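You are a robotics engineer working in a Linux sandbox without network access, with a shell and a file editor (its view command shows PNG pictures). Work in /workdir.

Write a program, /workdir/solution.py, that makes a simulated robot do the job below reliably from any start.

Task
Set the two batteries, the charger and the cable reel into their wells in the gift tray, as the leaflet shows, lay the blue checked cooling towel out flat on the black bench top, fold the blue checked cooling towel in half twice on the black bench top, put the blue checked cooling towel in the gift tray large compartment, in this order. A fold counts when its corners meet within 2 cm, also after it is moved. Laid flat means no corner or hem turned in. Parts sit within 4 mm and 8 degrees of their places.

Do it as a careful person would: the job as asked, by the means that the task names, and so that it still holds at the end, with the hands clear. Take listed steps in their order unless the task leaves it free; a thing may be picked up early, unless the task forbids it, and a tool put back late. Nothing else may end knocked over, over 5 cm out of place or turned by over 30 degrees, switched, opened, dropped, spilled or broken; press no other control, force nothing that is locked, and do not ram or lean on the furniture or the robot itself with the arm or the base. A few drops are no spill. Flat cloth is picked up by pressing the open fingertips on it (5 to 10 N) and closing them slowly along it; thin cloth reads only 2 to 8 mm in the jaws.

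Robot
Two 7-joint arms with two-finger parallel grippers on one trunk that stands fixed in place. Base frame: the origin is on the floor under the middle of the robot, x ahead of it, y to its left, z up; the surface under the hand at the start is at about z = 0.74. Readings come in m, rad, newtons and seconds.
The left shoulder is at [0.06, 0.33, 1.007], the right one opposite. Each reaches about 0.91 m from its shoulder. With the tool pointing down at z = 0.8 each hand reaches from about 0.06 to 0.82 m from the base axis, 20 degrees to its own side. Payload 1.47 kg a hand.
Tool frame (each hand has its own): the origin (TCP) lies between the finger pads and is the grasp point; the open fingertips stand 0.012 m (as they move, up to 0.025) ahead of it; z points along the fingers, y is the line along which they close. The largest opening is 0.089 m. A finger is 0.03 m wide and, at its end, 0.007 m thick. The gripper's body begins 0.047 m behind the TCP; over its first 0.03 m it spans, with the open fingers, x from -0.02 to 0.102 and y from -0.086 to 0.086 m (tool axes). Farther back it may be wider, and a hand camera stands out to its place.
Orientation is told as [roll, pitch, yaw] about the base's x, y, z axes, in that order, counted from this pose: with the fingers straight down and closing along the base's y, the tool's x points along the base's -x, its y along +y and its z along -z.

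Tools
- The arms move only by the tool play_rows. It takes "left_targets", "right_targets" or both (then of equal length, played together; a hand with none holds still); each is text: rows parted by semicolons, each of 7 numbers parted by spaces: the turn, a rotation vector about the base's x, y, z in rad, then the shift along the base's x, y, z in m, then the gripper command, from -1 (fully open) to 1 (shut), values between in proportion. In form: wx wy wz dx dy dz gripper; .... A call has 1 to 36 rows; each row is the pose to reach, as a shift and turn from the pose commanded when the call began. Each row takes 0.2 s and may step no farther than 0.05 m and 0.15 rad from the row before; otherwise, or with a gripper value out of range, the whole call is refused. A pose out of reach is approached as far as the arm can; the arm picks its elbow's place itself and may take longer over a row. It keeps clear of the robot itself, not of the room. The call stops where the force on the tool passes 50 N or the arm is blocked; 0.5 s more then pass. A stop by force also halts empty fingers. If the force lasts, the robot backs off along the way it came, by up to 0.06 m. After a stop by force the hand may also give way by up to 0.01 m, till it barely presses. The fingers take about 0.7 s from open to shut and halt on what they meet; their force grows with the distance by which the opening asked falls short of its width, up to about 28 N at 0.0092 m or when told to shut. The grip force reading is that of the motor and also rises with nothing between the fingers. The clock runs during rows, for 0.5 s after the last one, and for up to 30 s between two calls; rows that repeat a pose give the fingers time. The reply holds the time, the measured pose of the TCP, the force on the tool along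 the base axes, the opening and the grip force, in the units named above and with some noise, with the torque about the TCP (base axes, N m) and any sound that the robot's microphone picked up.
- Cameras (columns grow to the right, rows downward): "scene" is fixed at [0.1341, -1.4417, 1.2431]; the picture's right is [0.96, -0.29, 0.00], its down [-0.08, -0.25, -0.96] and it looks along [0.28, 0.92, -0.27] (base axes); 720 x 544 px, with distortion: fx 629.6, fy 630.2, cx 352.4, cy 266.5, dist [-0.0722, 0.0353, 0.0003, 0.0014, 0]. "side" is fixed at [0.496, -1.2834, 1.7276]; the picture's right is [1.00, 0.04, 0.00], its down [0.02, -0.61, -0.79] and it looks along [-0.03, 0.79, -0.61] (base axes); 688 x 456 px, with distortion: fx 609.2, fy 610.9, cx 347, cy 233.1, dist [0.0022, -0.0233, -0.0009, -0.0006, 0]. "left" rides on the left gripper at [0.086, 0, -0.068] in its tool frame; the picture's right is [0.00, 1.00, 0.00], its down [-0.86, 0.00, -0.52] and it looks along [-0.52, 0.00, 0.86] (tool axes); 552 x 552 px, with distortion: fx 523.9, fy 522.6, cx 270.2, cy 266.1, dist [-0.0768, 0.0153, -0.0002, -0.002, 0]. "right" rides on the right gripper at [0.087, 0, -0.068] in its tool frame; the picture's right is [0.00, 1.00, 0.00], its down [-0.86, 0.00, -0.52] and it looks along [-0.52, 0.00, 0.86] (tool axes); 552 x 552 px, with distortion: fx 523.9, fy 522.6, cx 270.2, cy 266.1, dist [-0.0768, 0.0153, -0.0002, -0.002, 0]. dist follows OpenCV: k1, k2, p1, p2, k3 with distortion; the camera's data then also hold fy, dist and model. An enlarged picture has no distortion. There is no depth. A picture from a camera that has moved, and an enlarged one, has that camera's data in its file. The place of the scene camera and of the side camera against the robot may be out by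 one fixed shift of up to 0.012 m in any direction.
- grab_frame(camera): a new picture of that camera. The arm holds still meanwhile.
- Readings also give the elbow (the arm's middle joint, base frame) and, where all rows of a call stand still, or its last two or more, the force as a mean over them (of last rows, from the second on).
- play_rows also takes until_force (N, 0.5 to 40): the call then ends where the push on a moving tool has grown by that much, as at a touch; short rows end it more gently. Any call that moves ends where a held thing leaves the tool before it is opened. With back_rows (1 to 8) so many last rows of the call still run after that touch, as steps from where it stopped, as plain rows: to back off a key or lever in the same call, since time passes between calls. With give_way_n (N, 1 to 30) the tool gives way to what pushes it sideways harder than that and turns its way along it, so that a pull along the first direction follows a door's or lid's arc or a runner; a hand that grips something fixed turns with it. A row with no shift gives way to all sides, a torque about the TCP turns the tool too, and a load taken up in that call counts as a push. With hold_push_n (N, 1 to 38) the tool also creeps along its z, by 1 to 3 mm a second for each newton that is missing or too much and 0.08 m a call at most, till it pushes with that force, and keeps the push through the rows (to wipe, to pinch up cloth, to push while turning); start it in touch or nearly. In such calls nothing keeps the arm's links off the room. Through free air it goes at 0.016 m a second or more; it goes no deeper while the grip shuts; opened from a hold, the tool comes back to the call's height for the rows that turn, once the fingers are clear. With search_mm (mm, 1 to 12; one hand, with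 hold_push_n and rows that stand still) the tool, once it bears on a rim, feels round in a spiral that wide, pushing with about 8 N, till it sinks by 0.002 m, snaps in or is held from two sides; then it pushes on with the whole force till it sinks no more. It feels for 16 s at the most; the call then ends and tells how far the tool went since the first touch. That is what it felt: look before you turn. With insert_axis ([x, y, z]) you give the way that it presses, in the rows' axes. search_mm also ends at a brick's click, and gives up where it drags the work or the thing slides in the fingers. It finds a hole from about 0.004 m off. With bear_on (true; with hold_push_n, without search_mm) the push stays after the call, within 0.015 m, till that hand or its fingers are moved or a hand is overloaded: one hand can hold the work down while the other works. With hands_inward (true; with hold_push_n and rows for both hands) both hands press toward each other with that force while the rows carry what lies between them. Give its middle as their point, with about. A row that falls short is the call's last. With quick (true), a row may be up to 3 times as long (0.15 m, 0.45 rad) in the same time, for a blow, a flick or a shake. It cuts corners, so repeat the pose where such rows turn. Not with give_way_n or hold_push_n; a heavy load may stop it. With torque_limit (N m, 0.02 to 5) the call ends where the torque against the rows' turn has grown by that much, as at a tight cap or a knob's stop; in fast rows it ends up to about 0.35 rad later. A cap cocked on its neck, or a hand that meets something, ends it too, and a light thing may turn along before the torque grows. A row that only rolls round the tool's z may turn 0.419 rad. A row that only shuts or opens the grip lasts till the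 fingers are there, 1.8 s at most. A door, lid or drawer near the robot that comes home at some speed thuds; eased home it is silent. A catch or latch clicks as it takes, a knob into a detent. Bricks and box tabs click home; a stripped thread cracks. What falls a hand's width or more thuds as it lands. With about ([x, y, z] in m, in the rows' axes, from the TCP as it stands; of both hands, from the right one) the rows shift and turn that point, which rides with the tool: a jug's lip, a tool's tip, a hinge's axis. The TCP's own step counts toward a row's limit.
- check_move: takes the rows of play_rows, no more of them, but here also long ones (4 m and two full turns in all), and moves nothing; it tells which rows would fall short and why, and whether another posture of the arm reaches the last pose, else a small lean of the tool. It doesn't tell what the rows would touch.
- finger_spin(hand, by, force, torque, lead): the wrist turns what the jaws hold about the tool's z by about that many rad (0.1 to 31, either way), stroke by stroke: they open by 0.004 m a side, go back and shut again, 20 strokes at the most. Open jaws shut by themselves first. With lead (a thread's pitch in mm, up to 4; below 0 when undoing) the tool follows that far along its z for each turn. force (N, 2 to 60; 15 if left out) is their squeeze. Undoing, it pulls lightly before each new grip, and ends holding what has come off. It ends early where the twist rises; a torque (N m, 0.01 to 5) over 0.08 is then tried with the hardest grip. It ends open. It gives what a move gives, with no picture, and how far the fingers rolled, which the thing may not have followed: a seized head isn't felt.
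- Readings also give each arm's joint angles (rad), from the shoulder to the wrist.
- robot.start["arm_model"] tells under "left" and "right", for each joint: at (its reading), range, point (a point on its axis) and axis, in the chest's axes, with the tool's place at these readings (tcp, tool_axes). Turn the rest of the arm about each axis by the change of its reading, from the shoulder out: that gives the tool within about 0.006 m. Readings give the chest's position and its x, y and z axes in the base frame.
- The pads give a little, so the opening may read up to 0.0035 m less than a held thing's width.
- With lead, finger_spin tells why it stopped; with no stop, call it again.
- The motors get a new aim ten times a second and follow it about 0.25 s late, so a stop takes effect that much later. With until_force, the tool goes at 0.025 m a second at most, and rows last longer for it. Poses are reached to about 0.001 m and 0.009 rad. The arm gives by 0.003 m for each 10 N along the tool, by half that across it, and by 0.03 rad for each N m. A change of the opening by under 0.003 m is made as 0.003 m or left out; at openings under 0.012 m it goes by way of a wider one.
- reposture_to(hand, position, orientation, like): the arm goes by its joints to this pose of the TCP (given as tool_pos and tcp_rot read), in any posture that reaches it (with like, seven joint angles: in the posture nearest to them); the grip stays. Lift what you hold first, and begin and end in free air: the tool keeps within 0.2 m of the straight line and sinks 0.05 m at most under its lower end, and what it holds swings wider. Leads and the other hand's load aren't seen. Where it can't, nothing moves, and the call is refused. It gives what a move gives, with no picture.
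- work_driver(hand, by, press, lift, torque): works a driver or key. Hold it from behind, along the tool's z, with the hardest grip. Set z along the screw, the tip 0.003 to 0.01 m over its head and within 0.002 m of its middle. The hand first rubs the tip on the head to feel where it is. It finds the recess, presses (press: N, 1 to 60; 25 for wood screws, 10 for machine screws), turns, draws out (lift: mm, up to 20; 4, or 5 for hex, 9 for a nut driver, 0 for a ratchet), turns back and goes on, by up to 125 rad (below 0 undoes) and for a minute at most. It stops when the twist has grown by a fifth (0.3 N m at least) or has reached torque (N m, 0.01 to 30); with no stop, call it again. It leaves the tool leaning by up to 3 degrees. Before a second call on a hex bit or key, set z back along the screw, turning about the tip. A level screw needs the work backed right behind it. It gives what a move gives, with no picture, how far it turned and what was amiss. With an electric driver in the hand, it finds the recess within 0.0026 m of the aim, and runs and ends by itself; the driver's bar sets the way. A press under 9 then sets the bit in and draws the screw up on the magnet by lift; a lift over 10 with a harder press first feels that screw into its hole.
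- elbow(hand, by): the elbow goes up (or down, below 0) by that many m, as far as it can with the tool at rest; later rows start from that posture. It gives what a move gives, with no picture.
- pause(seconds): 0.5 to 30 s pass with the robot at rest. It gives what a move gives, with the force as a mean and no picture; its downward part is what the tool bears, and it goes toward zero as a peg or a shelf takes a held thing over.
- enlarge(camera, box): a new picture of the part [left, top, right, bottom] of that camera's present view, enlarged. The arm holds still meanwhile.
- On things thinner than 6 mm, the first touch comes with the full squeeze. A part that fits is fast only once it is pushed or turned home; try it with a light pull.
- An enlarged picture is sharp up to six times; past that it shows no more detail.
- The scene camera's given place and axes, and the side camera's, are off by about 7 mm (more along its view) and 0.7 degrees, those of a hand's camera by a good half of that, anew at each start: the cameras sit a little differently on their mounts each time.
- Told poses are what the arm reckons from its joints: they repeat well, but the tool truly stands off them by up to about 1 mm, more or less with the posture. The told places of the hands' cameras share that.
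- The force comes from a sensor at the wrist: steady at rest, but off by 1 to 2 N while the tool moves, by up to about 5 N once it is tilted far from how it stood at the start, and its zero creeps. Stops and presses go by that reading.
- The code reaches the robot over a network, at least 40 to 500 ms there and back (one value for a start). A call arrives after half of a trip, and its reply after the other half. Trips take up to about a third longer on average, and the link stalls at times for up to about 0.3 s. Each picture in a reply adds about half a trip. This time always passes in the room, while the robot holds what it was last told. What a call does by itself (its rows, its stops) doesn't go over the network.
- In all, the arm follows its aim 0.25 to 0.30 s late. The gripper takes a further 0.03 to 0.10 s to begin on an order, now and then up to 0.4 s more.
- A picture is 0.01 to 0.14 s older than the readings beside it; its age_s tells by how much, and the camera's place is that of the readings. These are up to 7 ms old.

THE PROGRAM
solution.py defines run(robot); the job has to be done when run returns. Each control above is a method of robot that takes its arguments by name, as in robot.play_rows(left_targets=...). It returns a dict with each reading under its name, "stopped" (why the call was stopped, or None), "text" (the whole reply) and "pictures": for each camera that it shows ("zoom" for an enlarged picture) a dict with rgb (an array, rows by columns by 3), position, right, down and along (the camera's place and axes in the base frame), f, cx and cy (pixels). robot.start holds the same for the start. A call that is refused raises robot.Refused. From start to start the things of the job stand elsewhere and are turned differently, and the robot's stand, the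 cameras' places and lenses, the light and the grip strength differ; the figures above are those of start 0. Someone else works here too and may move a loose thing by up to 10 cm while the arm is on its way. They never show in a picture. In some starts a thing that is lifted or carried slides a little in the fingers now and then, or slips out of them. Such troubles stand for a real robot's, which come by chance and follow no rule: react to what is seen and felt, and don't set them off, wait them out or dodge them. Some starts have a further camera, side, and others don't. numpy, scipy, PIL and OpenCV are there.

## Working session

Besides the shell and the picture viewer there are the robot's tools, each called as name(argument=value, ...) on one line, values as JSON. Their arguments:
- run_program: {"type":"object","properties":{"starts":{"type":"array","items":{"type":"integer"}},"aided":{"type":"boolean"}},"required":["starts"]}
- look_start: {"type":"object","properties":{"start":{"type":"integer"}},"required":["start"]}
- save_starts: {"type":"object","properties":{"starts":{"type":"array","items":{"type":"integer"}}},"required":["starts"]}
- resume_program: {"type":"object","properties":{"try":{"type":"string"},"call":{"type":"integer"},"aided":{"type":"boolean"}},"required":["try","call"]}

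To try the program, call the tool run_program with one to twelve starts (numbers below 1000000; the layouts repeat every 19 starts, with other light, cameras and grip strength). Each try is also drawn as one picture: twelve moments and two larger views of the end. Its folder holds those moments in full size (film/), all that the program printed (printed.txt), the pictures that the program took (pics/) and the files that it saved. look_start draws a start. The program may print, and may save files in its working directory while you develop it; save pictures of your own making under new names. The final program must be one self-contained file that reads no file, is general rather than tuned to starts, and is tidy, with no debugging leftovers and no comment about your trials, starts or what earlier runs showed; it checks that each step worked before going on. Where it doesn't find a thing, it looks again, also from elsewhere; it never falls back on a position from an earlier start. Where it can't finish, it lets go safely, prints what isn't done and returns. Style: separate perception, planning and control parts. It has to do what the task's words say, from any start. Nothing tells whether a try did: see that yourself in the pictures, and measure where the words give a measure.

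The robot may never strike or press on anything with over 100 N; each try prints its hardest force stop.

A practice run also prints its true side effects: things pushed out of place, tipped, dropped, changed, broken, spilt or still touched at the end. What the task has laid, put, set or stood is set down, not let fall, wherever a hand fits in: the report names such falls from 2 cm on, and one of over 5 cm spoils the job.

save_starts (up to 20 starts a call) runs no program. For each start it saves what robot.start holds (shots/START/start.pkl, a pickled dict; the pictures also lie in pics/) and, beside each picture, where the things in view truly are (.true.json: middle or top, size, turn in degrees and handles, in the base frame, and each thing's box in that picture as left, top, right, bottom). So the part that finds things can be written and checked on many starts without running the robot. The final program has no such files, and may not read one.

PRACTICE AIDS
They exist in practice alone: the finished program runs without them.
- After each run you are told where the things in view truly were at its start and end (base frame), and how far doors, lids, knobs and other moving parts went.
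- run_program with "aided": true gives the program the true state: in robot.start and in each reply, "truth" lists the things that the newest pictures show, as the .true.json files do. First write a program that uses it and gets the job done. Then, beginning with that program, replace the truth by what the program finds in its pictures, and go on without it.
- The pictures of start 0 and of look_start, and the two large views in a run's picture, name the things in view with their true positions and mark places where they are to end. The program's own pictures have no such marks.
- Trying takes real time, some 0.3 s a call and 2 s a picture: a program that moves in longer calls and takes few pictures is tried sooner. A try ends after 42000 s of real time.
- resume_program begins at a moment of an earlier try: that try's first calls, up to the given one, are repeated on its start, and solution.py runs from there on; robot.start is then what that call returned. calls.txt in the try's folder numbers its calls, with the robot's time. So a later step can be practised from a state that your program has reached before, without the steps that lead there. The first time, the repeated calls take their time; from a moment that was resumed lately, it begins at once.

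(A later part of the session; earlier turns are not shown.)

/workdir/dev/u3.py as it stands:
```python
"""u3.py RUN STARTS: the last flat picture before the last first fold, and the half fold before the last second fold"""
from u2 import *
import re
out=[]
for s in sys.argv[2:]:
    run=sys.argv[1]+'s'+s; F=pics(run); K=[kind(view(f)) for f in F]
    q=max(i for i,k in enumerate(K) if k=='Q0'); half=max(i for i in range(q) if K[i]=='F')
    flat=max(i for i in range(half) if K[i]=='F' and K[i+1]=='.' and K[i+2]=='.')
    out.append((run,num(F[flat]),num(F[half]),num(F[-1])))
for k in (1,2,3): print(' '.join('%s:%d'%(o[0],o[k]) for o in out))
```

run_program(starts=[151,152,153,154,155,156,157,158,159,160,161,162], aided=false)

```text
start 151: the program ran to its end; ended at 1981 s after 1012 calls; force stops 0; side effects: none; picture: runs/102_start151/film.png
truly, at the start (base frame, m): gift battery middle [0.581, -0.198, 0.749], turned -75.0 degrees; gift battery middle [0.354, -0.4, 0.749], turned 2.0 degrees; charger middle [0.384, -0.48, 0.751], turned 60.0 degrees; cable reel middle [0.451, -0.26, 0.749], turned 124.0 degrees; blue checked cooling towel middle [0.544, 0.193, 0.755], its own corners [[0.497, 0.254, 0.741], [0.434, 0.201, 0.741], [0.674, 0.188, 0.741], [0.699, 0.255, 0.741]], 31% lying open; black bench top top [0.67, -0.17, 0.74], turned 90.0 degrees; gift tray large compartment top [0.56, -0.441, 0.744], turned -90.0 degrees; gift tray middle [0.56, -0.49, 0.755], turned -90.0 degrees; leaflet middle [0.878, -0.497, 0.873], turned -86.0 degrees
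truly, at the end (base frame, m): gift battery middle [0.508, -0.59, 0.754], turned 0.0 degrees; gift battery middle [0.466, -0.589, 0.754], turned 0.0 degrees; charger middle [0.568, -0.591, 0.755], turned -90.0 degrees; cable reel middle [0.639, -0.591, 0.753], turned 124.0 degrees; blue checked cooling towel middle [0.563, -0.436, 0.748], its own corners [[0.472, -0.367, 0.748], [0.482, -0.376, 0.77], [0.469, -0.366, 0.745], [0.471, -0.367, 0.747]], 25% lying open; black bench top top [0.67, -0.17, 0.74], turned 90.0 degrees; gift tray large compartment top [0.56, -0.441, 0.744], turned -90.0 degrees; gift tray middle [0.56, -0.49, 0.755], turned -90.0 degrees

start 152: the program ran to its end; ended at 1035 s after 504 calls; force stops 0; side effects: none; picture: runs/102_start152/film.png
truly, at the start (base frame, m): gift battery middle [0.278, 0.015, 0.749], turned 154.0 degrees; gift battery middle [0.258, -0.27, 0.749], turned -28.0 degrees; charger middle [0.265, -0.406, 0.751], turned -78.0 degrees; cable reel middle [0.434, -0.031, 0.749], turned -34.0 degrees; blue checked cooling towel middle [0.558, 0.331, 0.759], its own corners [[0.511, 0.412, 0.741], [0.466, 0.367, 0.741], [0.682, 0.285, 0.746], [0.694, 0.401, 0.741]], 30% lying open; black bench top top [0.57, 0.03, 0.74], turned 90.0 degrees; gift tray large compartment top [0.46, -0.241, 0.744], turned -90.0 degrees; gift tray middle [0.46, -0.29, 0.755], turned -90.0 degrees; leaflet middle [0.734, -0.309, 0.873], turned -87.0 degrees
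truly, at the end (base frame, m): gift battery middle [0.366, -0.392, 0.753], turned 0.0 degrees; gift battery middle [0.408, -0.39, 0.753], turned 0.0 degrees; charger middle [0.469, -0.39, 0.755], turned -90.0 degrees; cable reel middle [0.541, -0.39, 0.753], turned -34.0 degrees; blue checked cooling towel middle [0.462, -0.239, 0.748], its own corners [[0.37, -0.164, 0.754], [0.369, -0.166, 0.747], [0.368, -0.173, 0.749], [0.367, -0.172, 0.747]], 28% lying open; black bench top top [0.57, 0.03, 0.74], turned 90.0 degrees; gift tray large compartment top [0.46, -0.241, 0.744], turned -90.0 degrees; gift tray middle [0.46, -0.29, 0.755], turned -90.0 degrees

start 153: the program ran to its end; ended at 759 s after 418 calls; force stops 0; side effects: none; picture: runs/102_start153/film.png
truly, at the start (base frame, m): gift battery middle [0.539, -0.101, 0.749], turned 150.0 degrees; gift battery middle [0.404, -0.262, 0.749], turned -50.0 degrees; charger middle [0.418, -0.407, 0.751], turned -82.0 degrees; cable reel middle [0.51, 0.066, 0.749], turned -112.0 degrees; blue checked cooling towel middle [0.574, 0.339, 0.76], its own corners [[0.513, 0.396, 0.742], [0.474, 0.321, 0.741], [0.713, 0.323, 0.746], [0.672, 0.421, 0.741]], 24% lying open; black bench top top [0.72, -0.02, 0.74], turned 90.0 degrees; gift tray large compartment top [0.61, -0.291, 0.744], turned -90.0 degrees; gift tray middle [0.61, -0.34, 0.755], turned -90.0 degrees
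truly, at the end (base frame, m): gift battery middle [0.516, -0.44, 0.754], turned 0.0 degrees; gift battery middle [0.557, -0.438, 0.753], turned 0.0 degrees; charger middle [0.617, -0.44, 0.755], turned -90.0 degrees; cable reel middle [0.688, -0.439, 0.753], turned -111.0 degrees; blue checked cooling towel middle [0.607, -0.287, 0.748], its own corners [[0.517, -0.217, 0.749], [0.515, -0.215, 0.748], [0.513, -0.216, 0.756], [0.512, -0.218, 0.755]], 25% lying open; black bench top top [0.72, -0.02, 0.74], turned 90.0 degrees; gift tray large compartment top [0.61, -0.291, 0.744], turned -90.0 degrees

start 154: the program ran to its end; ended at 665 s after 374 calls; force stops 0; side effects: none; picture: runs/102_start154/film.png
truly, at the start (base frame, m): gift battery middle [0.488, 0.038, 0.749], turned -98.0 degrees; gift battery middle [0.417, -0.225, 0.749], turned 79.0 degrees; charger middle [0.423, -0.382, 0.751], turned -110.0 degrees; cable reel middle [0.576, -0.104, 0.749], turned 63.0 degrees; blue checked cooling towel middle [0.65, 0.381, 0.758], its own corners [[0.583, 0.434, 0.741], [0.541, 0.366, 0.741], [0.757, 0.375, 0.742], [0.744, 0.485, 0.741]], 29% lying open; black bench top top [0.72, -0.02, 0.74], turned 90.0 degrees; gift tray large compartment top [0.61, -0.291, 0.744], turned -90.0 degrees; gift tray middle [0.61, -0.34, 0.755], turned -90.0 degrees
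truly, at the end (base frame, m): gift battery middle [0.558, -0.439, 0.753], turned 0.0 degrees; gift battery middle [0.515, -0.439, 0.753], turned 0.0 degrees; charger middle [0.619, -0.44, 0.755], turned -90.0 degrees; cable reel middle [0.691, -0.439, 0.753], turned 61.0 degrees; blue checked cooling towel middle [0.603, -0.288, 0.748], its own corners [[0.509, -0.222, 0.748], [0.507, -0.221, 0.746], [0.508, -0.218, 0.754], [0.506, -0.221, 0.753]], 25% lying open; black bench top top [0.72, -0.02, 0.74], turned 90.0 degrees; gift tray large compartment top [0.61, -0.291, 0.744], turned -90.0 degrees

start 155: the program ran to its end; ended at 781 s after 389 calls; force stops 0; side effects: none; picture: runs/102_start155/film.png
truly, at the start (base frame, m): gift battery middle [0.286, -0.175, 0.749], turned 32.0 degrees; gift battery middle [0.322, -0.037, 0.749], turned 176.0 degrees; charger middle [0.314, -0.354, 0.751], turned 91.0 degrees; cable reel middle [0.31, 0.077, 0.749], turned -21.0 degrees; blue checked cooling towel middle [0.591, 0.446, 0.757], its own corners [[0.529, 0.505, 0.741], [0.493, 0.44, 0.741], [0.719, 0.452, 0.742], [0.753, 0.472, 0.741]], 29% lying open; black bench top top [0.62, 0.13, 0.74], turned 90.0 degrees; gift tray large compartment top [0.51, -0.141, 0.744], turned -90.0 degrees; gift tray middle [0.51, -0.19, 0.755], turned -90.0 degrees; leaflet middle [0.849, -0.127, 0.873], turned -93.0 degrees
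truly, at the end (base frame, m): gift battery middle [0.457, -0.29, 0.753], turned 0.0 degrees; gift battery middle [0.417, -0.29, 0.753], turned 0.0 degrees; charger middle [0.519, -0.29, 0.755], turned -90.0 degrees; cable reel middle [0.589, -0.29, 0.753], turned -28.0 degrees; blue checked cooling towel middle [0.51, -0.136, 0.748], its own corners [[0.412, -0.073, 0.747], [0.41, -0.067, 0.746], [0.419, -0.066, 0.75], [0.414, -0.076, 0.753]], 26% lying open; black bench top top [0.62, 0.13, 0.74], turned 90.0 degrees; gift tray large compartment top [0.51, -0.141, 0.744], turned -90.0 degrees

start 156: the program ran to its end; ended at 2239 s after 1238 calls; force stops 0; side effects: none; picture: runs/102_start156/film.png
truly, at the start (base frame, m): gift battery middle [0.376, 0.132, 0.749], turned 64.0 degrees; gift battery middle [0.321, -0.077, 0.749], turned 61.0 degrees; charger middle [0.429, -0.449, 0.751], turned 168.0 degrees; cable reel middle [0.43, -0.004, 0.749], turned -61.0 degrees; blue checked cooling towel middle [0.573, 0.427, 0.756], its own corners [[0.507, 0.471, 0.741], [0.468, 0.399, 0.741], [0.692, 0.441, 0.741], [0.69, 0.535, 0.741]], 31% lying open; black bench top top [0.62, 0.08, 0.74], turned 90.0 degrees; gift tray large compartment top [0.51, -0.191, 0.744], turned -90.0 degrees; gift tray middle [0.51, -0.24, 0.755], turned -90.0 degrees; leaflet middle [0.795, -0.241, 0.873], turned -78.0 degrees
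truly, at the end (base frame, m): gift battery middle [0.458, -0.339, 0.753], turned 0.0 degrees; gift battery middle [0.415, -0.339, 0.753], turned 0.0 degrees; charger middle [0.517, -0.34, 0.755], turned -90.0 degrees; cable reel middle [0.59, -0.339, 0.753], turned -58.0 degrees; blue checked cooling towel middle [0.503, -0.182, 0.748], its own corners [[0.41, -0.112, 0.747], [0.41, -0.112, 0.745], [0.411, -0.11, 0.754], [0.41, -0.112, 0.754]], 26% lying open; black bench top top [0.62, 0.08, 0.74], turned 90.0 degrees; gift tray large compartment top [0.51, -0.191, 0.744], turned -90.0 degrees

start 157: the program ran to its end; ended at 2139 s after 997 calls; force stops 0; side effects: none; picture: runs/102_start157/film.png
truly, at the start (base frame, m): gift battery middle [0.317, -0.113, 0.749], turned 12.0 degrees; gift battery middle [0.326, -0.209, 0.749], turned 50.0 degrees; charger middle [0.404, -0.402, 0.751], turned 16.0 degrees; cable reel middle [0.35, 0.033, 0.749], turned 7.0 degrees; blue checked cooling towel middle [0.567, 0.47, 0.758], its own corners [[0.529, 0.548, 0.741], [0.461, 0.5, 0.741], [0.695, 0.42, 0.749], [0.695, 0.502, 0.741]], 27% lying open; black bench top top [0.62, 0.13, 0.74], turned 90.0 degrees; gift tray large compartment top [0.51, -0.141, 0.744], turned -90.0 degrees; gift tray middle [0.51, -0.19, 0.755], turned -90.0 degrees; leaflet middle [0.824, -0.18, 0.873], turned -80.0 degrees
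truly, at the end (base frame, m): gift battery middle [0.417, -0.289, 0.753], turned 0.0 degrees; gift battery middle [0.459, -0.288, 0.754], turned 0.0 degrees; charger middle [0.52, -0.289, 0.755], turned -90.0 degrees; cable reel middle [0.592, -0.291, 0.753], turned -18.0 degrees; blue checked cooling towel middle [0.504, -0.131, 0.748], its own corners [[0.409, -0.063, 0.747], [0.411, -0.06, 0.747], [0.411, -0.06, 0.755], [0.409, -0.063, 0.749]], 25% lying open; black bench top top [0.62, 0.13, 0.74], turned 90.0 degrees; gift tray large compartment top [0.51, -0.141, 0.744], turned -90.0 degrees
The towel is not neat on the bench: folding it anew.

start 158: the program ran to its end; ended at 911 s after 495 calls; force stops 0; side effects: none; picture: runs/102_start158/film.png
truly, at the start (base frame, m): gift battery middle [0.492, 0.223, 0.749], turned -96.0 degrees; gift battery middle [0.323, -0.044, 0.749], turned -94.0 degrees; charger middle [0.322, -0.263, 0.751], turned 9.0 degrees; cable reel middle [0.473, 0.093, 0.749], turned -98.0 degrees; blue checked cooling towel middle [0.56, 0.485, 0.757], its own corners [[0.533, 0.569, 0.741], [0.462, 0.522, 0.741], [0.642, 0.404, 0.749], [0.724, 0.524, 0.741]], 32% lying open; black bench top top [0.62, 0.13, 0.74], turned 90.0 degrees; gift tray large compartment top [0.51, -0.141, 0.744], turned -90.0 degrees; gift tray middle [0.51, -0.19, 0.755], turned -90.0 degrees; leaflet middle [0.77, -0.144, 0.873], turned -93.0 degrees
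truly, at the end (base frame, m): gift battery middle [0.415, -0.291, 0.753], turned 0.0 degrees; gift battery middle [0.459, -0.291, 0.753], turned 0.0 degrees; charger middle [0.519, -0.291, 0.755], turned -90.0 degrees; cable reel middle [0.591, -0.29, 0.753], turned -101.0 degrees; blue checked cooling towel middle [0.507, -0.138, 0.748], its own corners [[0.419, -0.071, 0.747], [0.415, -0.066, 0.746], [0.412, -0.069, 0.756], [0.41, -0.069, 0.755]], 25% lying open; black bench top top [0.62, 0.13, 0.74], turned 90.0 degrees; gift tray large compartment top [0.51, -0.141, 0.744], turned -90.0 degrees

start 159: the program ran to its end; ended at 766 s after 396 calls; force stops 0; side effects: none; picture: runs/102_start159/film.png
truly, at the start (base frame, m): gift battery middle [0.409, 0.118, 0.749], turned -82.0 degrees; gift battery middle [0.265, -0.27, 0.749], turned -175.0 degrees; charger middle [0.384, -0.498, 0.751], turned 147.0 degrees; cable reel middle [0.284, -0.079, 0.749], turned -93.0 degrees; blue checked cooling towel middle [0.419, 0.325, 0.758], its own corners [[0.397, 0.416, 0.741], [0.326, 0.383, 0.741], [0.5, 0.247, 0.741], [0.558, 0.369, 0.741]], 27% lying open; black bench top top [0.57, 0.03, 0.74], turned 90.0 degrees; gift tray large compartment top [0.46, -0.241, 0.744], turned -90.0 degrees; gift tray middle [0.46, -0.29, 0.755], turned -90.0 degrees; leaflet middle [0.78, -0.241, 0.873], turned -100.0 degrees
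truly, at the end (base frame, m): gift battery middle [0.366, -0.391, 0.754], turned -1.0 degrees; gift battery middle [0.409, -0.392, 0.754], turned 0.0 degrees; charger middle [0.468, -0.392, 0.755], turned -91.0 degrees; cable reel middle [0.54, -0.391, 0.753], turned -133.0 degrees; blue checked cooling towel middle [0.456, -0.239, 0.748], its own corners [[0.363, -0.172, 0.747], [0.36, -0.168, 0.745], [0.363, -0.166, 0.753], [0.362, -0.17, 0.752]], 26% lying open; black bench top top [0.57, 0.03, 0.74], turned 90.0 degrees; gift tray large compartment top [0.46, -0.242, 0.744], turned -90.0 degrees; gift tray middle [0.46, -0.291, 0.755], turned -90.0 degrees

start 160: the program ran to its end; ended at 857 s after 435 calls; force stops 0; side effects: none; picture: runs/102_start160/film.png
truly, at the start (base frame, m): gift battery middle [0.387, -0.179, 0.749], turned 14.0 degrees; gift battery middle [0.445, 0.004, 0.749], turned -126.0 degrees; charger middle [0.369, -0.394, 0.751], turned 27.0 degrees; cable reel middle [0.524, -0.04, 0.749], turned -97.0 degrees; blue checked cooling towel middle [0.635, 0.386, 0.756], its own corners [[0.574, 0.431, 0.741], [0.522, 0.37, 0.741], [0.751, 0.408, 0.742], [0.757, 0.475, 0.741]], 30% lying open; black bench top top [0.67, -0.02, 0.74], turned 90.0 degrees; gift tray large compartment top [0.56, -0.291, 0.744], turned -90.0 degrees; gift tray middle [0.56, -0.34, 0.755], turned -90.0 degrees
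truly, at the end (base frame, m): gift battery middle [0.508, -0.439, 0.753], turned 0.0 degrees; gift battery middle [0.467, -0.439, 0.753], turned 0.0 degrees; charger middle [0.569, -0.439, 0.755], turned -90.0 degrees; cable reel middle [0.64, -0.44, 0.753], turned -85.0 degrees; blue checked cooling towel middle [0.556, -0.28, 0.748], its own corners [[0.463, -0.212, 0.749], [0.461, -0.212, 0.748], [0.461, -0.209, 0.754], [0.46, -0.21, 0.753]], 25% lying open; black bench top top [0.67, -0.02, 0.74], turned 90.0 degrees; gift tray large compartment top [0.56, -0.291, 0.744], turned -90.0 degrees

start 161: the program ran to its end; ended at 923 s after 504 calls; force stops 0; side effects: none; picture: runs/102_start161/film.png
truly, at the start (base frame, m): gift battery middle [0.348, 0.13, 0.749], turned 67.0 degrees; gift battery middle [0.258, -0.061, 0.749], turned 134.0 degrees; charger middle [0.29, -0.245, 0.751], turned -84.0 degrees; cable reel middle [0.391, 0.022, 0.749], turned -31.0 degrees; blue checked cooling towel middle [0.494, 0.434, 0.76], its own corners [[0.416, 0.488, 0.742], [0.397, 0.412, 0.741], [0.63, 0.461, 0.741], [0.601, 0.529, 0.741]], 27% lying open; black bench top top [0.57, 0.13, 0.74], turned 90.0 degrees; gift tray large compartment top [0.46, -0.141, 0.744], turned -90.0 degrees; gift tray middle [0.46, -0.19, 0.755], turned -90.0 degrees; leaflet middle [0.746, -0.04, 0.873], turned -86.0 degrees
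truly, at the end (base frame, m): gift battery middle [0.407, -0.29, 0.753], turned 0.0 degrees; gift battery middle [0.367, -0.29, 0.753], turned 0.0 degrees; charger middle [0.468, -0.289, 0.755], turned -91.0 degrees; cable reel middle [0.54, -0.29, 0.753], turned -33.0 degrees; blue checked cooling towel middle [0.453, -0.143, 0.748], its own corners [[0.364, -0.068, 0.748], [0.364, -0.066, 0.745], [0.366, -0.065, 0.76], [0.363, -0.067, 0.749]], 25% lying open; black bench top top [0.57, 0.13, 0.74], turned 90.0 degrees; gift tray large compartment top [0.46, -0.141, 0.744], turned -90.0 degrees

start 162: the program ran to its end; ended at 1354 s after 705 calls; force stops 0; side effects: none; picture: runs/102_start162/film.png
truly, at the start (base frame, m): gift battery middle [0.28, -0.245, 0.749], turned -168.0 degrees; gift battery middle [0.399, -0.455, 0.749], turned 145.0 degrees; charger middle [0.341, -0.277, 0.751], turned 60.0 degrees; cable reel middle [0.408, 0.089, 0.749], turned 85.0 degrees; blue checked cooling towel middle [0.589, 0.377, 0.757], its own corners [[0.544, 0.443, 0.741], [0.48, 0.394, 0.741], [0.72, 0.384, 0.741], [0.745, 0.411, 0.741]], 29% lying open; black bench top top [0.62, 0.08, 0.74], turned 90.0 degrees; gift tray large compartment top [0.51, -0.191, 0.744], turned -90.0 degrees; gift tray middle [0.51, -0.24, 0.755], turned -90.0 degrees
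truly, at the end (base frame, m): gift battery middle [0.457, -0.343, 0.753], turned 0.0 degrees; gift battery middle [0.416, -0.343, 0.754], turned -1.0 degrees; charger middle [0.518, -0.342, 0.755], turned -90.0 degrees; cable reel middle [0.591, -0.341, 0.753], turned 67.0 degrees; blue checked cooling towel middle [0.518, -0.194, 0.748], its own corners [[0.423, -0.127, 0.761], [0.42, -0.131, 0.758], [0.434, -0.121, 0.747], [0.428, -0.121, 0.745]], 26% lying open; black bench top top [0.62, 0.08, 0.74], turned 90.0 degrees; gift tray large compartment top [0.51, -0.192, 0.744], turned -90.0 degrees
```

```bash
cd /workdir/dev; mkdir -p old/v102; cp a_head.py b_*.py c_*.py d_ctl.py e_*.py ../solution.py old/v102/; S="151 152 153 154 155 156 157 158 159 160 161 162"; python3 u3.py 102 $S; python3 u2.py 102 $S; cat u.py
```

```text
102s151:918 102s152:396 102s153:304 102s154:247 102s155:251 102s156:1152 102s157:908 102s158:386 102s159:283 102s160:326 102s161:393 102s162:596
102s151:967 102s152:446 102s153:356 102s154:298 102s155:316 102s156:1200 102s157:957 102s158:436 102s159:332 102s160:376 102s161:442 102s162:655
102s151:1080 102s152:556 102s153:467 102s154:420 102s155:437 102s156:1307 102s157:1064 102s158:548 102s159:444 102s160:486 102s161:556 102s162:764
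151 Q987 [1 5] [1 3] [2 1] | tow 17 calls 39s dts 1.5 1.9 | tray [-3 -1] g3
152 Q465 [6 5] [3 4] [2 3] | tow 16 calls 33s dts 2.6 | tray [1 3] g3
153 Q376 [1 9] [1 5] [0 2] | tow 16 calls 28s dts 1.4 | tray [0 2] g2
154 Q319 [2 9] [1 7] [3 5] [1 1] | tow 16 calls 34s dts 1.5 | tray [2 0] g2
155 Q345 [-1 21] [5 3] [0 3] | tow 16 calls 37s dts 1.6 | tray [0 7] g7
156 Q1220 [2 7] [3 3] [1 1] | tow 15 calls 32s dts  | tray [0 0] g0
157 Q459
157 Q976 [-12  -5] [-12  18] [16 16] | tow 15 calls 32s dts  | tray [17 18] g24
158 Q456 [-1 11] [1 3] [0 2] | tow 16 calls 36s dts 1.6 | tray [1 1] g1
159 Q352 [1 8] [2 4] [0 1] | tow 16 calls 33s dts 1.9 | tray [0 1] g1
160 Q396 [ 1 11] [2 4] [1 1] | tow 15 calls 34s dts  | tray [0 1] g1
161 Q462 [ 1 10] [2 4] [1 0] | tow 15 calls 29s dts  | tray [1 0] g1
162 Q675 [-3 10] [2 8] [-2  3] | tow 15 calls 34s dts  | tray [1 4] g4
"""helpers for unaided runs: pictures from pics/"""
from env import *
import json,re
def pics(run):
    r,s=run.split('s'); return sorted((f for f in glob.glob('/workdir/runs/%s_start%s/pics/*.png'%(r,s)) if num(f)),key=num)
def pic(f):
    p=json.load(open(f[:-4]+'.json')); p['rgb']=cv2.imread(f)[...,::-1].copy(); return p
def num(f): return int(os.path.basename(f).split('_')[0])
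def view(f): return View(pic(f),np.zeros(6))
def plan(f,half=.15,N=380,z=.745,c=None):
    v=view(f); c=v.on_level(v.middle,z)[0] if c is None else c
    g=(np.arange(N)-N/2)*2*half/N; X,Y=np.meshgrid(c[0]-g,c[1]-g,indexing='ij')
    return np.clip(v.sample(np.dstack([X,Y,np.full(X.shape,z)]))[...,::-1],0,255).astype(np.uint8).copy()
if __name__=='__main__':
    # u.py COLS SIZE HALF run:nums|a-b   (HALF 0 = raw)
    ims=[];lab=[]; half=float(sys.argv[3])
    for a in sys.argv[4:]:
        run,nums=a.split(':'); F={num(f):f for f in pics(run)}
        for t in nums.split(','):
            lo,_,hi=t.partition('-')
            for n in range(int(lo),int(hi or lo)+1):
                if n in F: ims.append(plan(F[n],half,int(sys.argv[2])) if half else cv2.imread(F[n])); lab.append('%s:%d'%(run[4:],n))
    mont('/workdir/v/a.jpg',ims,int(sys.argv[1]),int(sys.argv[2]),labels=lab)
```

View /workdir/runs/102_start151/film.png

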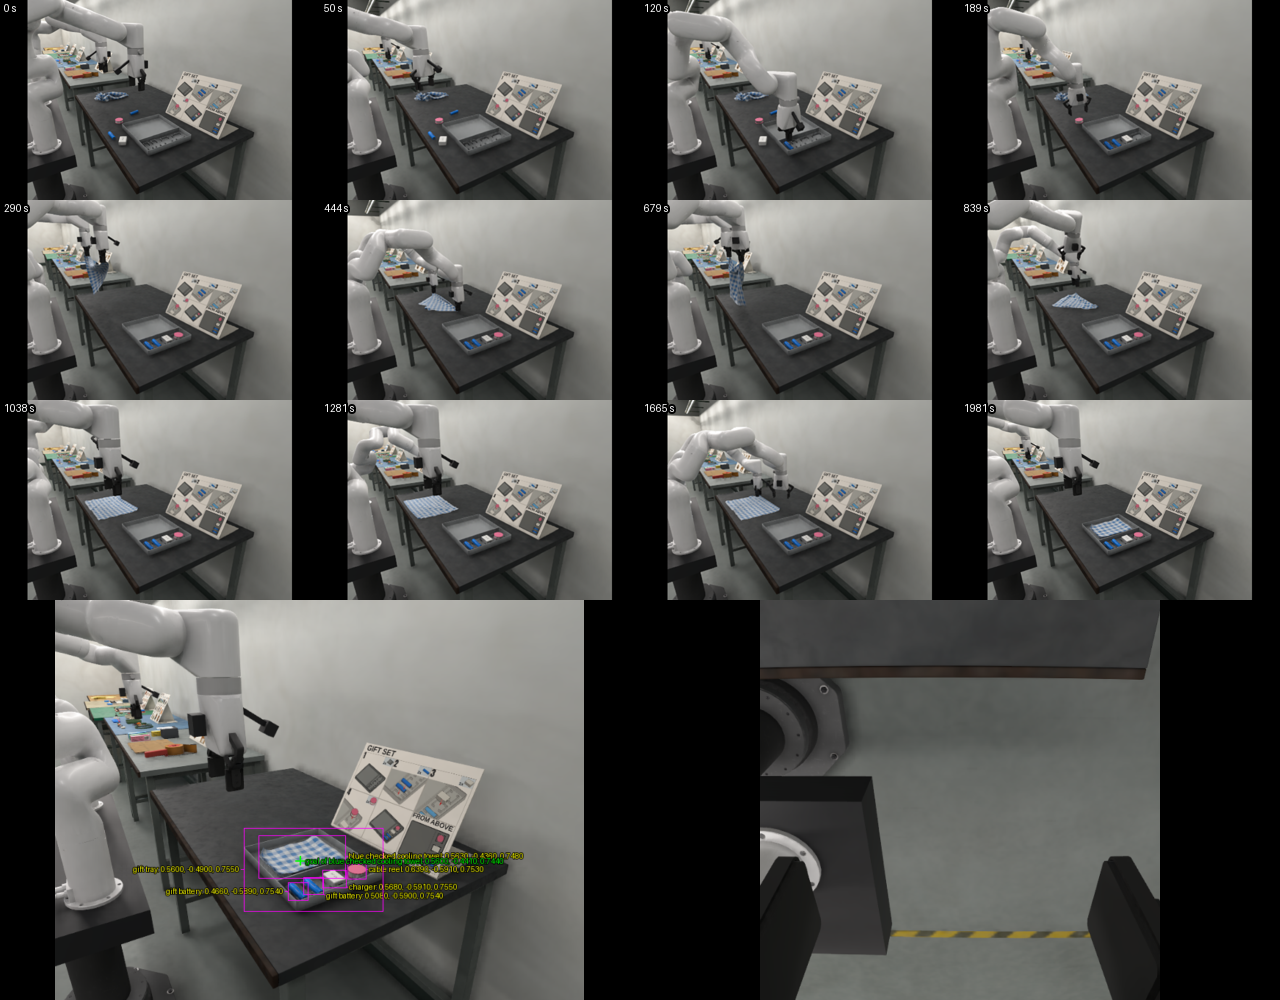

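```bash
cd /workdir/dev; python3 u.py 4 480 0.23 102s151:918 102s152:396 102s153:304 102s154:247 102s155:251 102s156:1152 102s157:908 102s158:386 102s159:283 102s160:326 102s161:393 102s162:596; cp ../v/a.jpg ../v/flat102.jpg; python3 u.py 4 480 0.23 102s151:967 102s152:446 102s153:356 102s154:298 102s155:316 102s156:1200 102s157:957 102s158:436 102s159:332 102s160:376 102s161:442 102s162:655; cp ../v/a.jpg ../v/half102.jpg; python3 u.py 4 480 0.14 102s151:1080 102s152:556 102s153:467 102s154:420 102s155:437 102s156:1307 102s157:1064 102s158:548 102s159:444 102s160:486 102s161:556 102s162:764; cp ../v/a.jpg ../v/fin102.jpg
```

```text
(no output)
```

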